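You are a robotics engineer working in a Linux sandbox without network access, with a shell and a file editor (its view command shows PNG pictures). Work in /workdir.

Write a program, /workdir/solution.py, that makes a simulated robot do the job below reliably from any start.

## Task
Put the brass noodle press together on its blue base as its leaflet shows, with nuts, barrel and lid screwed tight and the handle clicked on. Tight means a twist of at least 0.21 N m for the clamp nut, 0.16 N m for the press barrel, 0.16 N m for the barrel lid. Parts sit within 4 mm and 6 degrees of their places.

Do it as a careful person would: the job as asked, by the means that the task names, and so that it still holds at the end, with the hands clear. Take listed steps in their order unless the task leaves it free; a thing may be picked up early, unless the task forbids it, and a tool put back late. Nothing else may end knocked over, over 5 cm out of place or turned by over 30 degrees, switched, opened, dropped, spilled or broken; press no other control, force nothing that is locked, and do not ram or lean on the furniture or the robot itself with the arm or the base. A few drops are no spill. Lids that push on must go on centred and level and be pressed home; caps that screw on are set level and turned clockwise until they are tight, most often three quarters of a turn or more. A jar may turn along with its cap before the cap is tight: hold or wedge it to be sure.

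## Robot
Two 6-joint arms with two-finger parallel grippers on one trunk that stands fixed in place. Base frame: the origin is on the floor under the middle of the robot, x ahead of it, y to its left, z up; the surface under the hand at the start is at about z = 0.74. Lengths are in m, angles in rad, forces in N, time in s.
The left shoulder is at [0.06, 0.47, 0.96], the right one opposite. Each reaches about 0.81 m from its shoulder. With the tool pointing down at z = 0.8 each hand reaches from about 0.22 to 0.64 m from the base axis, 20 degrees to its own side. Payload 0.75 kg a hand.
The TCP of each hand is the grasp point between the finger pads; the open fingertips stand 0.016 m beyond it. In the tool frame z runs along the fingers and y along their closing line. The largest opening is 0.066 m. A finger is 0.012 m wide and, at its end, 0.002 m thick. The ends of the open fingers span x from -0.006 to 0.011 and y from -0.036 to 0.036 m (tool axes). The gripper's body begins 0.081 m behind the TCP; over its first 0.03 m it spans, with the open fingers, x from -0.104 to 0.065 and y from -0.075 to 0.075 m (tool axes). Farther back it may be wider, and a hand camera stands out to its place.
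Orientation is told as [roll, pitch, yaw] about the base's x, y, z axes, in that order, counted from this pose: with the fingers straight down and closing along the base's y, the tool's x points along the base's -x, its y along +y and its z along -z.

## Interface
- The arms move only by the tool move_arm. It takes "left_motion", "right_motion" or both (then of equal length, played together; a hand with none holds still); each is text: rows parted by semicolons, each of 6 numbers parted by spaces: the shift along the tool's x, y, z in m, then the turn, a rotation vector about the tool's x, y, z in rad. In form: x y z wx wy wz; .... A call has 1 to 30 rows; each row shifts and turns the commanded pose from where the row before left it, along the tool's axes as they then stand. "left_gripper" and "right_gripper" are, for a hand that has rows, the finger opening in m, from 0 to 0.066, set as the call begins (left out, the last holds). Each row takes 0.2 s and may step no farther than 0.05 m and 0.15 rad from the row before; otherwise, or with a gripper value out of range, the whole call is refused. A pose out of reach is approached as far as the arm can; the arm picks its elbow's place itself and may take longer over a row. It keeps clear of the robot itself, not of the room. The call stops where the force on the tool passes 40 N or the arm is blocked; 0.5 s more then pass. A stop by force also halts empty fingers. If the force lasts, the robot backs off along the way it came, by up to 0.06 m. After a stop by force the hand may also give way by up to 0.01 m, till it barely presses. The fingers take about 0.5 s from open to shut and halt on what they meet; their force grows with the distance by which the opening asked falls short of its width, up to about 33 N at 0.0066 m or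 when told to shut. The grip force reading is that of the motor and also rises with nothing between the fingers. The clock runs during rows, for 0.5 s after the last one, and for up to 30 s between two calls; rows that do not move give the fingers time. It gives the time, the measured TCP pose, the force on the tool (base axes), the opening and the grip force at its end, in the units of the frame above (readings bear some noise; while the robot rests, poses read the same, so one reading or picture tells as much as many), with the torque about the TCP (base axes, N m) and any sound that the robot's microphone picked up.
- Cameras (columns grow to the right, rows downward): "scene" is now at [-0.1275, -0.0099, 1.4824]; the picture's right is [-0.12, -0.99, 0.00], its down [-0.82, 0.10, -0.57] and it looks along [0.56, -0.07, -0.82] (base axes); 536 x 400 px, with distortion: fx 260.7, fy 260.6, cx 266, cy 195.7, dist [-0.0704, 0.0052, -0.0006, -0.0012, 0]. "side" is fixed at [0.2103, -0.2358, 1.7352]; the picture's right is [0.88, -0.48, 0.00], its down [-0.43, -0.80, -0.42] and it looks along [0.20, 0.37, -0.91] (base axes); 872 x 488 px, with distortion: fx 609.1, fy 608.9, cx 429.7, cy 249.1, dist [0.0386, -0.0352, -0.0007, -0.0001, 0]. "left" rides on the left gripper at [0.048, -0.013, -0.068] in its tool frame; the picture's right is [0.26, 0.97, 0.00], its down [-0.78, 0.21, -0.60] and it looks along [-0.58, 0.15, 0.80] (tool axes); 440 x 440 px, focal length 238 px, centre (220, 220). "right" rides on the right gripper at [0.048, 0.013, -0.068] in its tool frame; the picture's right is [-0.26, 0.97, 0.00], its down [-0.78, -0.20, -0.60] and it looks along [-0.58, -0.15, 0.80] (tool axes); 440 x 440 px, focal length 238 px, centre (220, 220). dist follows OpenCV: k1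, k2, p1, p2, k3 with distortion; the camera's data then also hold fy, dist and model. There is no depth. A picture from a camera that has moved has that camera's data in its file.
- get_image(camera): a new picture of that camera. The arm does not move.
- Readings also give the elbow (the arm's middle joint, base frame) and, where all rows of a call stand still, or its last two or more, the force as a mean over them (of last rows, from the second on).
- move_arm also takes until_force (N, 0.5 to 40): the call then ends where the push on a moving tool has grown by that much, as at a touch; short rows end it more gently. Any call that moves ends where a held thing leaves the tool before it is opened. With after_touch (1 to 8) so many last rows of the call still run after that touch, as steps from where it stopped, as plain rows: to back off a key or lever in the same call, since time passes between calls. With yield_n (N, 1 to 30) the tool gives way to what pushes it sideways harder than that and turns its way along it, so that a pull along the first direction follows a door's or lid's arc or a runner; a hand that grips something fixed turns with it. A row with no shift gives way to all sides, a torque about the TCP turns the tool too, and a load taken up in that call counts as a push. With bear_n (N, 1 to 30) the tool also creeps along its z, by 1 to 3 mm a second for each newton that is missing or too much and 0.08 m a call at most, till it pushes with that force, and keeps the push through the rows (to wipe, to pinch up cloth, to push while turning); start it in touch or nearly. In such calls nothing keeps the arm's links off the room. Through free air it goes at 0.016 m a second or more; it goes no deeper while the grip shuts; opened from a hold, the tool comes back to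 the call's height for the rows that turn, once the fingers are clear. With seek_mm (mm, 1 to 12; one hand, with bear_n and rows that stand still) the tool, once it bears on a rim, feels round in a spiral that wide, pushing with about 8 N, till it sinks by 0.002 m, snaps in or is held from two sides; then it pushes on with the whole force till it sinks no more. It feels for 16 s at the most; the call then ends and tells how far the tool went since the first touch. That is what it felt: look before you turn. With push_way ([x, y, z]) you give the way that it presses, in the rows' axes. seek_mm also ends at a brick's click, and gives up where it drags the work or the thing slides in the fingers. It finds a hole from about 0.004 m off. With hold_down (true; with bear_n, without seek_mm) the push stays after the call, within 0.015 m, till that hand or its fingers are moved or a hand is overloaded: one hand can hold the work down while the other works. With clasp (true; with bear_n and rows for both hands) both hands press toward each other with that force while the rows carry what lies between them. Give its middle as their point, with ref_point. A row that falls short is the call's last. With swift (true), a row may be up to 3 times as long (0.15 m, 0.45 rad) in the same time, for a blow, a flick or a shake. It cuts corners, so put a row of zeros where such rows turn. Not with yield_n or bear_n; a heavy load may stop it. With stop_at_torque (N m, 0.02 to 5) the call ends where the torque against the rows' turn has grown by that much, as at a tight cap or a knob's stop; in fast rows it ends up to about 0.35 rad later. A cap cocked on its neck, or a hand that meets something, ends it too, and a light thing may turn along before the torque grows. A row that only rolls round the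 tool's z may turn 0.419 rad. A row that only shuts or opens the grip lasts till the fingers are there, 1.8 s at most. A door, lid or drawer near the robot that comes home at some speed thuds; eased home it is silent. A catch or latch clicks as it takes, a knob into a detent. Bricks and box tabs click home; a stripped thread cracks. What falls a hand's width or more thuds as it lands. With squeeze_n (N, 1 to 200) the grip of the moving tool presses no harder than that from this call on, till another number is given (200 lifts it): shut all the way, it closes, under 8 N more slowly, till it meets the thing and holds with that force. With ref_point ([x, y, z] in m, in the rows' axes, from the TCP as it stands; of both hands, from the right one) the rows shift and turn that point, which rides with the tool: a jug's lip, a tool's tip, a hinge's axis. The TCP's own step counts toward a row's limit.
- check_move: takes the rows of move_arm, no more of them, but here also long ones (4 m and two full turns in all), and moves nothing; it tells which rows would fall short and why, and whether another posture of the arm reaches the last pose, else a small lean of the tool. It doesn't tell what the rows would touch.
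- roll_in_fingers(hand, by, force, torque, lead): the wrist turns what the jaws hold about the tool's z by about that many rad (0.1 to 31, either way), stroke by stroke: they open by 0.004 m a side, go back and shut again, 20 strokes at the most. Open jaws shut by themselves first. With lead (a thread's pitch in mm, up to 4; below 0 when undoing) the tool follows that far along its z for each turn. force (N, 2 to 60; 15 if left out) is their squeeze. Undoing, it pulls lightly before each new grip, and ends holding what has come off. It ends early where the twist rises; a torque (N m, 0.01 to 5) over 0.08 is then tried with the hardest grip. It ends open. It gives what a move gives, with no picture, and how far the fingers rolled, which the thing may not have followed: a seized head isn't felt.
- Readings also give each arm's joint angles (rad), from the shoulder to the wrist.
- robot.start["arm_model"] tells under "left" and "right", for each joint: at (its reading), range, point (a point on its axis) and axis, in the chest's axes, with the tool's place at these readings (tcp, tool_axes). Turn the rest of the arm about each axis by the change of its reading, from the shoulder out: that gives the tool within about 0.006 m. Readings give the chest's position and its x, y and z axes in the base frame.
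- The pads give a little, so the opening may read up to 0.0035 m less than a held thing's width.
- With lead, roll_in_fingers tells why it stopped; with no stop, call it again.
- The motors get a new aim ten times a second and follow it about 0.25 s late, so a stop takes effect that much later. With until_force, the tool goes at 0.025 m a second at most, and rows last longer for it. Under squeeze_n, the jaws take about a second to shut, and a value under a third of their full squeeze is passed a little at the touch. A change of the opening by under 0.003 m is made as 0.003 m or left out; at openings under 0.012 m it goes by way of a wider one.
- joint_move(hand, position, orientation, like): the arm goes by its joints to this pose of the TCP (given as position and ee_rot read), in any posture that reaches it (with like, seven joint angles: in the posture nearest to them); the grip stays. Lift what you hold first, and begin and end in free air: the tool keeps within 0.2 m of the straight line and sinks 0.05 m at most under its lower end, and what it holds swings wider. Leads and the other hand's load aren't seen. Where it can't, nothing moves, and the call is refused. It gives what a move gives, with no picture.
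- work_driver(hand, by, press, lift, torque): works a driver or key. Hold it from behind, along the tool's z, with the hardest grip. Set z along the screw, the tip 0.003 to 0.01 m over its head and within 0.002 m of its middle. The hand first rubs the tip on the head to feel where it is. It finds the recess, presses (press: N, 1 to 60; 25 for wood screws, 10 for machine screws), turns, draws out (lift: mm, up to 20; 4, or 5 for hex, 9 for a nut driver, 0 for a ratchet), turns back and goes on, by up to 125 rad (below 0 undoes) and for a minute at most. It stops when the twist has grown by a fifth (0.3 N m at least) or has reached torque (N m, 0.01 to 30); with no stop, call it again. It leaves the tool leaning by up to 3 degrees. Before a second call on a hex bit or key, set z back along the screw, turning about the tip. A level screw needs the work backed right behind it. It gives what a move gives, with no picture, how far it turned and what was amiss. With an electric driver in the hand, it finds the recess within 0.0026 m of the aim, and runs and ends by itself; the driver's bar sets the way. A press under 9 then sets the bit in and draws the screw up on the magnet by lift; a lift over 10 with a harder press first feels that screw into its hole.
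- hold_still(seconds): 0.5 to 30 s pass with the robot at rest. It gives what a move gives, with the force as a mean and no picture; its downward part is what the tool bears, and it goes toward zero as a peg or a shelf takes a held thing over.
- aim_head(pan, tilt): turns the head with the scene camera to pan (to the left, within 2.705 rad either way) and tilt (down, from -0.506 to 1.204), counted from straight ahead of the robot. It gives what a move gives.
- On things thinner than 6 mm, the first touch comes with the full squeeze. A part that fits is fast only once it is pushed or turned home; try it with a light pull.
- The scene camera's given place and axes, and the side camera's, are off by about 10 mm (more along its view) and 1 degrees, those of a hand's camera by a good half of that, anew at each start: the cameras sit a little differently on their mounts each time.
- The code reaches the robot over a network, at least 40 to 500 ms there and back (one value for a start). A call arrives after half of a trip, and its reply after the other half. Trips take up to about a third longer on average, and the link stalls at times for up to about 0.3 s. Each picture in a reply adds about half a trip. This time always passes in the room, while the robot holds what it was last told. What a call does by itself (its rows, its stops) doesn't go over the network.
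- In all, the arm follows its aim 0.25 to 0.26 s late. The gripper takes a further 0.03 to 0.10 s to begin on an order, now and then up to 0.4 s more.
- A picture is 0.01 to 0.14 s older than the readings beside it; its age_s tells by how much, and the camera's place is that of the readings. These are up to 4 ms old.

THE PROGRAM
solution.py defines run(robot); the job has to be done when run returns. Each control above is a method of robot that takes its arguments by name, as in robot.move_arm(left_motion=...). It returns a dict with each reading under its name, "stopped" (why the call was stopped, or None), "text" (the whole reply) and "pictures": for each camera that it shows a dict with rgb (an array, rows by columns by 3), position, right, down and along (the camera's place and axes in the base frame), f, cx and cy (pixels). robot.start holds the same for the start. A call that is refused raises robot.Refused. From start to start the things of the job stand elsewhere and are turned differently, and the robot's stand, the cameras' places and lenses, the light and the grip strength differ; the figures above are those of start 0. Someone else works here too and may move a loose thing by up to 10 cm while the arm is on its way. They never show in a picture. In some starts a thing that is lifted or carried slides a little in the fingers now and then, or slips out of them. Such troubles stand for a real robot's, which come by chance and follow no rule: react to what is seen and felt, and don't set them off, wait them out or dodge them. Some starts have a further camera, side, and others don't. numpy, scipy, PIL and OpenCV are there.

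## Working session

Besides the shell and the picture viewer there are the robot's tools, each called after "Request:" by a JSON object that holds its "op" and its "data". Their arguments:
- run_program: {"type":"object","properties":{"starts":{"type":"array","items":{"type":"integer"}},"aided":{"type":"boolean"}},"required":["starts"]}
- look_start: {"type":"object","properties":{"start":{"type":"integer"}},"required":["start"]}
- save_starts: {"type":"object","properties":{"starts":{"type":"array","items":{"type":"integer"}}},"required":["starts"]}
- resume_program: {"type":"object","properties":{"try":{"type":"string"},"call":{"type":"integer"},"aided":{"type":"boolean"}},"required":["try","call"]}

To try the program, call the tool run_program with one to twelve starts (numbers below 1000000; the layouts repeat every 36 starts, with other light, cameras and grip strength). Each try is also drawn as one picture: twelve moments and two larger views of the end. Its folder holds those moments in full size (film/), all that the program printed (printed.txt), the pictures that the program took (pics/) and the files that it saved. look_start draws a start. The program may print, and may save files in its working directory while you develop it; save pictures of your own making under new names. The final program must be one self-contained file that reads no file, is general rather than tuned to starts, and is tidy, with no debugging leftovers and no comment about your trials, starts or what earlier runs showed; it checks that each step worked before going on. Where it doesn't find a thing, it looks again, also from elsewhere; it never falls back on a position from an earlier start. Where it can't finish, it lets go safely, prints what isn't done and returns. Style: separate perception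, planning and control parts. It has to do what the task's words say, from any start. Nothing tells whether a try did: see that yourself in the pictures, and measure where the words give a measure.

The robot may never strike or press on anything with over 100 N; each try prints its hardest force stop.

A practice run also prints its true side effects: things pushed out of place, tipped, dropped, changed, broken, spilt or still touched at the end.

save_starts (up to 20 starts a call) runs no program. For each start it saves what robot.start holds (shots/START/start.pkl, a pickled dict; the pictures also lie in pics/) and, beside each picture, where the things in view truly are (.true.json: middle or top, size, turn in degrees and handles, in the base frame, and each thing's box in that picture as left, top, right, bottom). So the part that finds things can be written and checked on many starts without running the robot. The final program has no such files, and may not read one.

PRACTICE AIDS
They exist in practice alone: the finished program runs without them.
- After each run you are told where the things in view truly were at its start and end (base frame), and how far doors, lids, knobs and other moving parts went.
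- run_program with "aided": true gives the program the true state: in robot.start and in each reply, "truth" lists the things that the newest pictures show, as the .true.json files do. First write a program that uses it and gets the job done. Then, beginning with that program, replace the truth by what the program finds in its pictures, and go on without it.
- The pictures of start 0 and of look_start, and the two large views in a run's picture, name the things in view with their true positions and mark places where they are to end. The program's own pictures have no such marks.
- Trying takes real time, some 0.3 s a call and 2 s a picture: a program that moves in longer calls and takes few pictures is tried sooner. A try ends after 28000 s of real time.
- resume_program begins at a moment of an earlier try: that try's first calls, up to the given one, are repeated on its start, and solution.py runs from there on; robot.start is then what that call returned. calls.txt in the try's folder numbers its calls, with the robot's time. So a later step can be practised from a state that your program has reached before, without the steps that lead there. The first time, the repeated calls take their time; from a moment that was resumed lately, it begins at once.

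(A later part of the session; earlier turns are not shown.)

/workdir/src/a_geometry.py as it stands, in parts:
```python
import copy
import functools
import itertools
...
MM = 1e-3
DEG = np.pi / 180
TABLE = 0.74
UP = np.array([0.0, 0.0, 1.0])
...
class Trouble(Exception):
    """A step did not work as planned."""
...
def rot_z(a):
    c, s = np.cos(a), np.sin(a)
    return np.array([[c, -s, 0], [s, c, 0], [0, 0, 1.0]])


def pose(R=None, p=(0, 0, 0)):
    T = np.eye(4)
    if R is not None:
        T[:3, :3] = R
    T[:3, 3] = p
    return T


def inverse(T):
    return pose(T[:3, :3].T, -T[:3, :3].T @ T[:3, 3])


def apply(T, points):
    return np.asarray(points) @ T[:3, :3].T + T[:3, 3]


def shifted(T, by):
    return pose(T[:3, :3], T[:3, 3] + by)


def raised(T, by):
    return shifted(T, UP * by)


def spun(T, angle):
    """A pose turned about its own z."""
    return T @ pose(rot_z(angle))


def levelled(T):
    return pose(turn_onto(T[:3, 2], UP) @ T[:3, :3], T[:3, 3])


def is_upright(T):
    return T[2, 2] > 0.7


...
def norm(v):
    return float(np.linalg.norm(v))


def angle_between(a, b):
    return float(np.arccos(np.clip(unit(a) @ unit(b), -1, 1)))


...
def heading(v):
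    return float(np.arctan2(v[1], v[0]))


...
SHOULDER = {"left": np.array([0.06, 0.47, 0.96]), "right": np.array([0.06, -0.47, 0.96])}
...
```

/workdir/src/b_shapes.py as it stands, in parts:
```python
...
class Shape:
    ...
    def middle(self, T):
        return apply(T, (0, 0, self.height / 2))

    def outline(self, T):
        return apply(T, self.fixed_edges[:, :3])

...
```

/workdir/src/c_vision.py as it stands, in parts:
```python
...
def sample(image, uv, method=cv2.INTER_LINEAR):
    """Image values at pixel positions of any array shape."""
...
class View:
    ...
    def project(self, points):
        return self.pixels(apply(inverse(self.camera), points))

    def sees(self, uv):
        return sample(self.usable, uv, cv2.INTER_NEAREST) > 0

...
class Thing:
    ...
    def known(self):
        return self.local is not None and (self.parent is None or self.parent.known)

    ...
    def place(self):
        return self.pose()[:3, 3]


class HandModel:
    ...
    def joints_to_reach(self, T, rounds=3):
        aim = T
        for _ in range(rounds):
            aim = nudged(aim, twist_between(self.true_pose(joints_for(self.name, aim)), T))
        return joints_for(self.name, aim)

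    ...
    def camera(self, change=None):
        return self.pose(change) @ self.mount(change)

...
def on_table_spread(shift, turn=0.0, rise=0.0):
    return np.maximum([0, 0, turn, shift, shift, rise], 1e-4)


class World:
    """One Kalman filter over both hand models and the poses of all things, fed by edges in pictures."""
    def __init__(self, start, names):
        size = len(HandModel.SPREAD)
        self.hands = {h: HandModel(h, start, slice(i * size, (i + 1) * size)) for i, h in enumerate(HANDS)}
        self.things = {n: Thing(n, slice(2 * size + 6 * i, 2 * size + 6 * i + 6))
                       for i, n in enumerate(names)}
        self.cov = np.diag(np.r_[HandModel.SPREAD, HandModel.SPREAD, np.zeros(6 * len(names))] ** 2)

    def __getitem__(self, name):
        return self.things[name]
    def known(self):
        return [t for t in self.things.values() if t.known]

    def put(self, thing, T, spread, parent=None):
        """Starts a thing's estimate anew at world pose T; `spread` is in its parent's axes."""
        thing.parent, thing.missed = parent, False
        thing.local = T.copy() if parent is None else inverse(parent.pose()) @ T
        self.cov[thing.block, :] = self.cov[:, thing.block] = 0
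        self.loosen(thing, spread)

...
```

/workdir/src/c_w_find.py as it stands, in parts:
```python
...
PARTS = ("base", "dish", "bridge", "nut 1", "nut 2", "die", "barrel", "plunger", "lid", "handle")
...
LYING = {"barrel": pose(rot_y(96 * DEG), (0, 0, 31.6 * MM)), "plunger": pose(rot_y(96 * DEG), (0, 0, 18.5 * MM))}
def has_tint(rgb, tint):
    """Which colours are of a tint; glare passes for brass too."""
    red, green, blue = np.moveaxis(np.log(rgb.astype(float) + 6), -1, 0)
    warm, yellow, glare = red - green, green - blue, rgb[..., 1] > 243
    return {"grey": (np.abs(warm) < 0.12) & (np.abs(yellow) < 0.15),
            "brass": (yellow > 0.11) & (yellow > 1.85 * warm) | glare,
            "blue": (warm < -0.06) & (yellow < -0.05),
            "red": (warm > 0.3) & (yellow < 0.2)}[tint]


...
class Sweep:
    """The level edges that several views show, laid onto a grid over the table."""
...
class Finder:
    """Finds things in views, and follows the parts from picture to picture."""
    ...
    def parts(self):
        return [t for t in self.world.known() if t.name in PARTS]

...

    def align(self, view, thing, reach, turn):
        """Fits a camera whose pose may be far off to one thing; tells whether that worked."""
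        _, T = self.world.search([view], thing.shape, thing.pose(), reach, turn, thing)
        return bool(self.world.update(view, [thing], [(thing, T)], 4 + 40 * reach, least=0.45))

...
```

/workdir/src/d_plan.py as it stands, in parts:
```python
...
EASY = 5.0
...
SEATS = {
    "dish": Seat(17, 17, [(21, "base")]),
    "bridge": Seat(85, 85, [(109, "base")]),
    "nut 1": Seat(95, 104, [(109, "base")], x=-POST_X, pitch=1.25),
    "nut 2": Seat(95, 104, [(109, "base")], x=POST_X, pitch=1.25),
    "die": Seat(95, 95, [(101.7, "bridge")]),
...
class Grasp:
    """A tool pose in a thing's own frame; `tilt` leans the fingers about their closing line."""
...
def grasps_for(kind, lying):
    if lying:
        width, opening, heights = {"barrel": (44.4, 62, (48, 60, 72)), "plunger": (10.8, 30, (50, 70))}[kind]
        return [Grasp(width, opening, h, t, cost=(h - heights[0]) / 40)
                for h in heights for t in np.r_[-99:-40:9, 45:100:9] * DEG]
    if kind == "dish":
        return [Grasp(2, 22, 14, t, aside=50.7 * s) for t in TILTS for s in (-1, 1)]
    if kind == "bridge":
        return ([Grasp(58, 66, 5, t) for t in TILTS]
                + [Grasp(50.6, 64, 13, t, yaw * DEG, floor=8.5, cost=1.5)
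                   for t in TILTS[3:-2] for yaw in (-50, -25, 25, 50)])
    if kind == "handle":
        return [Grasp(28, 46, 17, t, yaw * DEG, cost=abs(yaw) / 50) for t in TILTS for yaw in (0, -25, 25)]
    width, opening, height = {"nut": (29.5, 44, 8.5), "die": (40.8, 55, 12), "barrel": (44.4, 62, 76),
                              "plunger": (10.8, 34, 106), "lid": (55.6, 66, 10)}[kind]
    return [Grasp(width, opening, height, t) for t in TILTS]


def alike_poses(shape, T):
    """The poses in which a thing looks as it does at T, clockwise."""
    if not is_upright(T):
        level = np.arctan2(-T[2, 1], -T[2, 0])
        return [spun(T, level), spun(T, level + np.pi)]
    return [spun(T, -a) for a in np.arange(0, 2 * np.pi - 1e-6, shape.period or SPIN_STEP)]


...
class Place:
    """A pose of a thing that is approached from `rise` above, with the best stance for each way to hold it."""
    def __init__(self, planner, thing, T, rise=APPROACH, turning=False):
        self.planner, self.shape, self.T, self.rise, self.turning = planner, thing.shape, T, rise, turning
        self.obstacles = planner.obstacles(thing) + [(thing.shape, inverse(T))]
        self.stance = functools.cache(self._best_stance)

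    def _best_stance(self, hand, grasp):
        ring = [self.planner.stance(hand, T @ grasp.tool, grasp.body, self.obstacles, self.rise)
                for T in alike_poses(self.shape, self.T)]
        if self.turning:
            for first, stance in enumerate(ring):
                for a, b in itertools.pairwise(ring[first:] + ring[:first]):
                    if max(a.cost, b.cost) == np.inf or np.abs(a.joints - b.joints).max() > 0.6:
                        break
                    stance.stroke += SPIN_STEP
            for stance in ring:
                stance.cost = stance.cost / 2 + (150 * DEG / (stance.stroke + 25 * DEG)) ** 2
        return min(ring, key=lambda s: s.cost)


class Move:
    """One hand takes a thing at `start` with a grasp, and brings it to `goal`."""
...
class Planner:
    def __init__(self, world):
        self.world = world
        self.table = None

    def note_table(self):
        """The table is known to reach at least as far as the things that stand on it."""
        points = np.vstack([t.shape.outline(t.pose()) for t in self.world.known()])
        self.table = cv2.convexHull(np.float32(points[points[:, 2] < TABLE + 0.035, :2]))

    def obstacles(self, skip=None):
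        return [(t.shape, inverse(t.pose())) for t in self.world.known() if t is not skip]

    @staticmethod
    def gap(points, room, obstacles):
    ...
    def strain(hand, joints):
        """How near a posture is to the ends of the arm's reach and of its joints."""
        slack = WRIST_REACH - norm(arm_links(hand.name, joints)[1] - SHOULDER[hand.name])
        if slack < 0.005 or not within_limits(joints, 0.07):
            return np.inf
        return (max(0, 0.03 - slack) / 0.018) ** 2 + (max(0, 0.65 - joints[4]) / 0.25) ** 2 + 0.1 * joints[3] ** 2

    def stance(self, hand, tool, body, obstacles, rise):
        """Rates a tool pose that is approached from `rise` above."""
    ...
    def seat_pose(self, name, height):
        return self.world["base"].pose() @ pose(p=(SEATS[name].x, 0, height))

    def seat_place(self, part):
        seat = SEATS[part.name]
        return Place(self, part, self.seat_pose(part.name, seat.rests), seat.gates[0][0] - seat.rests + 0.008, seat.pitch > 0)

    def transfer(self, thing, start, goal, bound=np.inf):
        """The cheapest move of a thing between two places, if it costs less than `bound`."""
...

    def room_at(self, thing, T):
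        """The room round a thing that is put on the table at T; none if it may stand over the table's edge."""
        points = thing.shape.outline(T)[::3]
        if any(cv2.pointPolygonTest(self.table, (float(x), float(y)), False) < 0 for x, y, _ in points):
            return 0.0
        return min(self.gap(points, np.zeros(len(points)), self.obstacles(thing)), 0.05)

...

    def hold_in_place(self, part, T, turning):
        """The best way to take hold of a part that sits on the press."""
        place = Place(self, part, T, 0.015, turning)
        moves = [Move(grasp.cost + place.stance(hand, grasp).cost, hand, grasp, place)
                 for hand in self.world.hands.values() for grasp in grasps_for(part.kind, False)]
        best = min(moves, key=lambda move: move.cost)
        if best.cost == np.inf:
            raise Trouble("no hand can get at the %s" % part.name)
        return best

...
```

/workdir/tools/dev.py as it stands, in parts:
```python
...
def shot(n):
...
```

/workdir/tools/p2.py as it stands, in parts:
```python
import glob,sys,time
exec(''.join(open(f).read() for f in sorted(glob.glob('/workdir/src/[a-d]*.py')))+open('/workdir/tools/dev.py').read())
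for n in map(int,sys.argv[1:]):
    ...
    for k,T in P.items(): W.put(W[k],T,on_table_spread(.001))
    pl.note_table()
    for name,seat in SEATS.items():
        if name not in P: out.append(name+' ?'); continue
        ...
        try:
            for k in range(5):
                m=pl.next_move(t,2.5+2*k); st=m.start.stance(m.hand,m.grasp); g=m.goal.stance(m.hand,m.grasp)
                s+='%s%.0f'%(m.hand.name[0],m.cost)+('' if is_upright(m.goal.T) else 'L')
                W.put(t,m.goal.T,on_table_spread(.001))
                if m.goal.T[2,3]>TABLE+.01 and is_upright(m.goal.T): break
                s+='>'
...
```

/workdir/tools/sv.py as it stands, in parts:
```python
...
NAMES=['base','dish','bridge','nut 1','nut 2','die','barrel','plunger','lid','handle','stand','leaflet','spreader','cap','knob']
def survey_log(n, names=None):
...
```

```bash
cd /workdir && python3 - <<'EOF'
s=open('/workdir/src/d_plan.py').read()
def rep(a,b):
    global s
    assert s.count(a)==1,(s.count(a),a)
    s=s.replace(a,b)
rep('np.r_[-99:-40:9, 45:100:9]','np.r_[-135:-40:9, 45:136:9]')
rep('''        return [spun(T, level), spun(T, level + np.pi)]''','''        return [spun(T, level + side + roll * DEG) for side in (0, np.pi) for roll in (0, -15, 15, -30, 30, -42, 42)]''')
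rep('''        self.table = None

    def note_table(self):
        """The table is known to reach at least as far as the things that stand on it."""
        points = np.vstack([t.shape.outline(t.pose()) for t in self.world.known()])
        self.table = cv2.convexHull(np.float32(points[points[:, 2] < TABLE + 0.035, :2]))

    def obstacles(self, skip=None):
        return [(t.shape, inverse(t.pose())) for t in self.world.known() if t is not skip]
''','''        self.imagined = {}

    @contextlib.contextmanager
    def imagining(self, poses):
        """Plans as if things stood at these poses, or were gone where the pose is None."""
        before, self.imagined = self.imagined, self.imagined | poses
        try:
            yield
        finally:
            self.imagined = before

    def obstacles(self, skip=None):
        poses = {t: self.imagined.get(t, t.pose()) for t in self.world.known() if t is not skip}
        return [(t.shape, inverse(T)) for t, T in poses.items() if T is not None]
''')
a=s.index('    def room_at('); b=s.index('    def hold_in_place')
s=s[:a]+'''    def room_at(self, thing, T, obstacles):
        """The room round a thing that is put on the table at T; none if it comes near the table's edge."""
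        points = thing.shape.outline(T)[::3]
        if any(cv2.pointPolygonTest(self.world.table, (float(x), float(y)), True) < 0.015 for x, y, _ in points):
            return 0.0
        return min(self.gap(points, np.zeros(len(points)), obstacles), 0.05)

    def free_spots(self, thing, near, rests, count=30):
        """Poses on the table, spread apart, where a thing can rest as in one of `rests`; near and roomy ones first."""
        rated, spots, obstacles = [], [], self.obstacles(thing)
        for x, y in itertools.product(near[0] + np.arange(-0.24, 0.25, 0.015), near[1] + np.arange(-0.3, 0.31, 0.015)):
            for rest in rests:
                T = shifted(rest, np.r_[np.array([x, y]) - thing.shape.middle(rest)[:2], TABLE])
                room = self.room_at(thing, T, obstacles)
                if room > 0.012:
                    rated.append((norm((x, y) - near[:2]) - 3 * room, T))
        for _, T in sorted(rated, key=lambda r: r[0]):
            if all(norm((T - other)[:3, 3]) > 0.035 or norm((T - other)[:3, :3]) > 0.1 for other in spots):
                spots.append(T)
                if len(spots) == count * len(rests):
                    break
        return spots

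    @staticmethod
    def rest_like(thing, T):
        """How a thing rests on the table if it is put down much as it is turned at T."""
        return pose(levelled(T)[:3, :3]) if is_upright(T) else pose(rot_z(heading(T[:3, 2]))) @ LYING[thing.kind]

    def _first_move(self, part, stop_cost):
        """The first move on the cheapest way to a part's seat, with up to two stops on the table."""
        here, seat = Place(self, part, part.pose()), self.seat_place(part)
        lying = not is_upright(here.T)
        best = Move(np.inf) if lying else self.transfer(part, here, seat)
        total, enough = best.cost, stop_cost + EASY + (stop_cost + EASY) * lying
        if total < enough or not self._can_take(part, here, np.inf):
            return best
        midway = np.array([0.5 * here.T[0, 3] + 0.15, 0.4 * (here.T[1, 3] + seat.T[1, 3])])
        yaws = [heading(midway - s[:2]) for s in SHOULDER.values()] + [heading(here.T[:3, 0])]
        for T in self.free_spots(part, midway, [pose(rot_z(yaw)) for yaw in (yaws if part.shape.period else [0.0])]):
            standing = Place(self, part, T)
            rest = stop_cost + self.transfer(part, standing, seat, total - stop_cost).cost
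            if rest < total:
                first = self.transfer(part, here, standing, total - rest)
                ways = [(first.cost + rest, first)]
                for laid in self._laid_towards_shoulders(part, T) if lying else []:
                    first = self.transfer(part, here, laid, total - rest - stop_cost)
                    if first.hand:
                        second = self.transfer(part, laid, standing, total - rest - stop_cost - first.cost)
                        ways.append((first.cost + stop_cost + second.cost + rest, first))
                total, best = min(ways + [(total, best)], key=lambda way: way[0])
            if total < enough:
                break
        return best

    def _laid_towards_shoulders(self, part, spot):
        for shoulder in SHOULDER.values():
            T = pose(rot_z(heading(shoulder - spot[:3, 3]))) @ LYING[part.kind]
            T = shifted(T, spot[:3, 3] - part.shape.middle(T) * (1, 1, 0))
            if self.room_at(part, T, self.obstacles(part)) > 0.012:
                yield Place(self, part, T)

    def _can_take(self, part, place, bound):
        return any(place.stance(hand, grasp).cost < bound
                   for grasp in grasps_for(part.kind, not is_upright(place.T)) for hand in self.world.hands.values())

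    def _stays_in_reach(self, part, T):
        """Whether a part at T can be taken once the press is built up as far as it will be by then."""
        earlier = itertools.takewhile(lambda name: name != part.name, SEATS)
        with self.imagining({self.world[name]: self.seat_pose(name, SEATS[name].home) for name in earlier}):
            return self._can_take(part, Place(self, part, T), 1.5 * EASY)

    def _moves_aside(self, part):
        here = Place(self, part, part.pose())
        if self._can_take(part, here, np.inf):
            for T in self.free_spots(part, part.place - (0.08, 0, 0), [self.rest_like(part, here.T)], 50):
                move = self.transfer(part, here, Place(self, part, T), 2 * EASY)
                if move.hand and self._stays_in_reach(part, T):
                    yield move

    def next_move(self, part, stop_cost):
        """The next move towards seating a part; it shifts another part if that is in the way or will be shut in."""
        later = [self.world[name] for name in list(SEATS)[list(SEATS).index(part.name) + 1:]]
        later = [t for t in later if t.known and t.parent is None]
        for other in later:
            if not self._stays_in_reach(other, other.pose()):
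                for move in self._moves_aside(other):
                    return move
        move = self._first_move(part, stop_cost)
        if move.hand:
            return move
        for other in sorted(later, key=lambda t: min(norm(t.place - part.place), norm(t.place[:2] - (0.35, 0))))[:4]:
            with self.imagining({other: None}):
                helps = self._first_move(part, 4 * EASY).hand
            for move in itertools.islice(self._moves_aside(other), 12) if helps else []:
                with self.imagining({other: move.goal.T}):
                    if self._first_move(part, 4 * EASY).hand:
                        return move
        raise Trouble("no hand can bring the %s to its seat" % part.name)

    def way_down(self, thing, hand, grasp):
        """A free place on the table where a hand can leave the thing that it holds."""
        T = thing.pose()
        places = [Place(self, thing, spot) for spot in self.free_spots(thing, T[:3, 3], [self.rest_like(thing, T)], 20)]
        return min(places, key=lambda p: p.stance(hand, grasp).cost + 5 * norm((p.T - T)[:2, 3]), default=None)

'''+s[b:]
rep('''        self.planner, self.shape, self.T, self.rise, self.turning = planner, thing.shape, T, rise, turning''','''        self.planner, self.thing, self.T, self.rise, self.turning = planner, thing, T, rise, turning''')
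rep('alike_poses(self.shape, self.T)','alike_poses(self.thing.shape, self.T)')
open('/workdir/src/d_plan.py','w').write(s)
s=open('/workdir/src/a_geometry.py').read()
s=s.replace('import copy\n','import contextlib\nimport copy\n')
open('/workdir/src/a_geometry.py','w').write(s)
s=open('/workdir/src/c_vision.py').read()
rep('''np.zeros(6 * len(names))] ** 2)
''','''np.zeros(6 * len(names))] ** 2)
        self.table = None
''')
open('/workdir/src/c_vision.py','w').write(s)
s=open('/workdir/src/c_w_find.py').read()
rep('''            "blue": (warm''','''            "wood": (warm > 0.08) & (yellow > warm * 0.8) & (yellow < 0.45),
            "blue": (warm''')
rep('''    def align(self,''','''    def outline_table(self, views, low, high):
        """Notes how far the table reaches: over the wood that the views agree on, and under all things."""
        grid = Sweep(views, low, high).grid[::3, ::3]
        votes = np.zeros((2,) + grid.shape[:2])
        for view in views:
            uv = view.project(grid)
            seen = view.sees(uv) & (np.linalg.norm(grid - view.camera[:3, 3], axis=-1) < 0.55)
            votes += seen & has_tint(sample(view.rgb, uv), "wood"), seen
        wood = cv2.morphologyEx(np.uint8(votes[0] >= np.maximum(2, 0.8 * votes[1])), cv2.MORPH_OPEN, np.ones((5, 5)))
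        feet = np.vstack([t.shape.outline(t.pose()) for t in self.parts()])
        self.world.table = cv2.convexHull(np.float32(np.vstack([grid[wood > 0], feet])[:, :2]))

    def align(self,''')
open('/workdir/src/c_w_find.py','w').write(s)
s=open('/workdir/tools/p2.py').read()
rep("    pl.note_table()\n","    ex=P['stand'][0,3]-.245 if 'stand' in P else min(P[k][0,3] for k in PARTS if k in P)-.05; ly=max(P[k][1,3] for k in PARTS if k in P)+.07\n    W.table=cv2.convexHull(np.float32([(ex,ly),(ex,-.6),(.9,-.6),(.9,ly)]))\n")
rep("                W.put(t,m.goal.T,on_table_spread(.001))\n","                W.put(m.goal.thing,m.goal.T,on_table_spread(.001))\n                if m.goal.thing is not t: s+='(%s)'%m.goal.thing.name\n")
rep("range(5)","range(7)")
open('/workdir/tools/p2.py','w').write(s)
EOF
cat > v/s8.py <<'EOF'
exec(open('/workdir/tools/sv.py').read())
ims=[]
for n in (39,47,54,60,43,71):
    W,views,P,scene=survey_log(n,NAMES); F=Finder(W); b=W['base'].place[:2]
    F.outline_table(views,b-(.35,.65),b+(.35,.42)); im=scene.rgb[...,::-1].copy()
    t=W.table[:,0]; cv2.polylines(im,[scene.project(np.c_[t,np.full(len(t),TABLE)]).round().astype(np.int32)],True,(0,0,255)); ims.append(im[80:330]); print(n,t.min(0),t.max(0))
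cv2.imwrite('v/m.png',np.vstack([np.hstack(ims[:3]),np.hstack(ims[3:])]))
EOF
python3 v/s8.py; timeout 500 python3 tools/p2.py 0 1 3 8 10 > v/o1 2>&1 & timeout 500 python3 tools/p2.py 14 18 35 > v/o2 2>&1; wait; cat v/o1 v/o2 | sed 's/np.float64//g'
```

```text
39 [ 0.2412 -0.5626] [0.8052 0.3194]
47 [ 0.1932 -0.5209] [0.7752 0.4691]
54 [ 0.3369 -0.5921] [0.8589 0.3199]
60 [ 0.292  -0.5288] [0.784  0.2692]
43 [ 0.3371 -0.5742] [0.8411 0.2718]
71 [ 0.2871 -0.5845] [0.8331 0.3155]
0 26s dis l0 t0 | bri l1 t15 | nut l0 t0 s330/330 | nut l4 t30 s80/100 | die r4 t38 | bar r1L>r5>l2 t23 s110/130 | plu l2 t30 | lid r0>l3 t30 s110/120 | han r7 t45
1 28s dis l1(lid)>l0 t0 | bri l0 t0 | nut r0>l0 t0 s320/320 | nut l2 t23 s110/130 | die l2 t30 | bar r0L>r6>l2 t23 s160/330 | plu r4 t45 | lid l3 t38 s150/150 | han l1 t15
3 23s dis r1(die)>l2 t30 | bri l4 t38 | nut r2 t15 s110/130 | nut r0 t0 s330/330 | die r2 t23 | bar r5>r0 t0 s320/320 | plu r1 t15 | lid r1 t15 s140/320 | han r1 t8
    8 barrel at [0.6156 0.0818 0.772 ] axis [ 0.2406 -0.965  -0.1045] leaf [ 0.799 -0.014] here [] seat [('l', 45, (8.5)), ('l', 38, (11.9)), ('l', 30, (37.5)), ('l', 38, (5.1)), ('l', 45, (3.7)), ('r', 45, (4.5)), ('r', 38, (4.0)), ('r', 30, (4.5))] spots 30
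8 11s dis l2 t23 | bri l3 t38 | nut r4 t30 s80/120 | nut r0 t8 s260/320 | die r1 t15 | bar FAIL | plu r2 t30 | lid r3 t30 s100/110 | han r3 t30
10 35s dis l2 t30 | bri l4 t38 | nut r3 t23 s100/120 | nut l3 t23 s90/120 | die r2 t23 | bar r0L>r5>r5 t38 s80/90 | plu r4 t38 | lid r5 t45 s80/90 | han r5 t45
14 28s dis l0 t0 | bri l0 t8 | nut r0>l0 t0 s320/320 | nut l3 t30 s90/110 | die l0 t8 | bar r7>l2 t15 s110/130 | plu l1 t23 | lid r0>l2 t30 s120/130 | han l3 t38
18 62s dis r0(nut 2)>l3>r1 t15 | bri l0>r4 t45 | nut r5 t38 s70/140 | nut r9 t45 s40/40 | die r2 t23 | bar r7>r4 t38 s90/90 | plu r3 t38 | lid r5 t45 s80/90 | han r3 t38
35 45s dis l2 t30 | bri l5 t45 | nut r1>l3 t23 s90/110 | nut l0>r5 t38 s70/80 | die r4 t45 | bar r6>l5 t45 s80/80 | plu l5 t45 | lid r0>l7 t45 s60/70 | han r0>l5 t45
```

View /workdir/v/m.png

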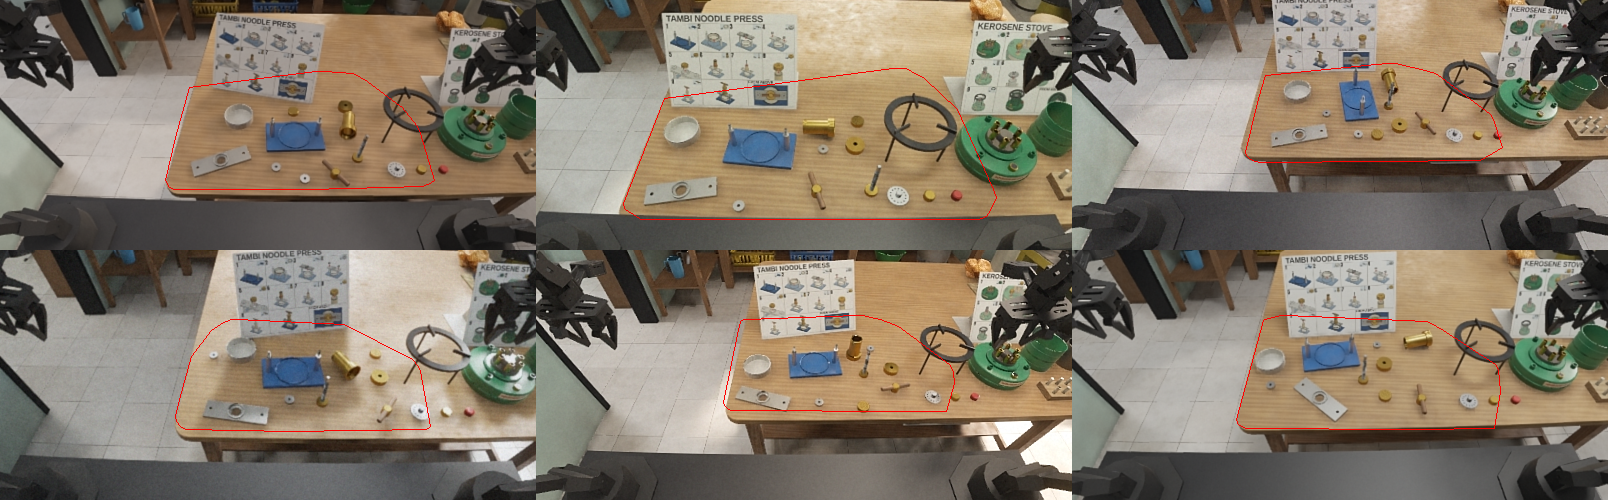

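```bash
cd /workdir && grep -A14 "== 8 " starts.txt | cut -c1-90 | grep -E "base|barrel|plunger|dish|lid|nut"; cat > v/s9.py <<'EOF'
import glob,sys,time
exec(''.join(open(f).read() for f in sorted(glob.glob('/workdir/src/[a-d]*.py')))+open('/workdir/tools/dev.py').read())
start,P=shot(8); W=World(start,list(P)); pl=Planner(W)
for k,T in P.items(): W.put(W[k],T,on_table_spread(.001))
t=W['barrel']; h=W.hands['left']; res=[]
for g in grasps_for('barrel',True):
    for i,T in enumerate(alike_poses(t.shape,t.pose())):
        tool=T@g.tool; q=h.joints_to_reach(tool); s=max(pl.strain(h,q),pl.strain(h,h.joints_to_reach(raised(tool,.035))))
        if s<np.inf:
            pts=apply(tool,g.body[0]); gaps={o.name:round(pl.gap(pts,g.body[1],[(o.shape,inverse(o.pose()))])/MM,1) for o in W.known()}; gaps['table']=round((pts[:,2]-TABLE-g.body[1]).min()/MM,1)
            res.append((min(gaps.values()),round(s,1),i,round(angle_between(tool[:3,2],-UP)/DEG),g.tool[2,3].round(3),{k:v for k,v in gaps.items() if v<1}))
for r in sorted(res,key=lambda r:-r[0])[:8]: print(r)
EOF
python3 v/s9.py | sed 's/np.float64//g'
```

```text
    barrel lid [0.401, -0.25, 0.749] [0.056, 0.056, 0.019] -13.0 0 [0.74, 0.759]
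    clamp nut [0.354, 0.03, 0.747] [0.03, 0.03, 0.015] -124.0 0 [0.74, 0.755]
    clamp nut [0.509, -0.212, 0.747] [0.03, 0.03, 0.015] 126.0 0 [0.74, 0.755]
    enamel dish [0.564, 0.25, 0.755] [0.104, 0.104, 0.03] 99.0 0 [0.74, 0.77]
    plunger [0.649, -0.166, 0.803] [0.035, 0.035, 0.126] -75.0 0 [0.74, 0.866]
    press barrel [0.627, 0.036, 0.767] [0.06, 0.06, 0.095] -76.0 96 [0.732, 0.801]
    press base [0.497, -0.054, 0.794] [0.2, 0.124, 0.109] -84.0 0 [0.74, 0.849]
```

```bash
cd /workdir && python3 - <<'EOF'
s=open('/workdir/src/d_plan.py').read()
s=s.replace('''{"barrel": (44.4, 62, (48, 60, 72)), "plunger": (10.8, 30, (50, 70))}[kind]
        return [Grasp(width, opening, h, t, cost=(h - heights[0]) / 40)''','''{"barrel": (44.4, 62, (48, 36, 60, 72)), "plunger": (10.8, 30, (40, 60))}[kind]
        return [Grasp(width, opening, h, t, floor=-np.inf, cost=abs(h - heights[0]) / 40)''')
open('/workdir/src/d_plan.py','w').write(s)
EOF
python3 v/s9.py | sed 's/np.float64//g'; python3 tools/p2.py 8
```

```text
((5.0), (0.5), 11, 41, (0.038), {})
((4.2), (1.5), 4, 47, (0.042), {})
((2.7), (0.6), 4, 41, (0.031), {})
((2.6), (1.6), 11, 47, (0.037), {})
((2.2), (0.7), 11, 41, (0.026), {})
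((1.5), (0.6), 13, 45, (0.027), {})
((-6.4), (0.5), 6, 45, (0.033), {'base': (-6.4)})
8 76s dis l2 t23 | bri l3 t38 | nut r4 t30 s80/120 | nut r0 t8 s260/320 | die r1 t15 | bar l4L>l5>r2 t23 s100/120 | plu r2 t30 | lid r3 t30 s100/110 | han r3 t30
```

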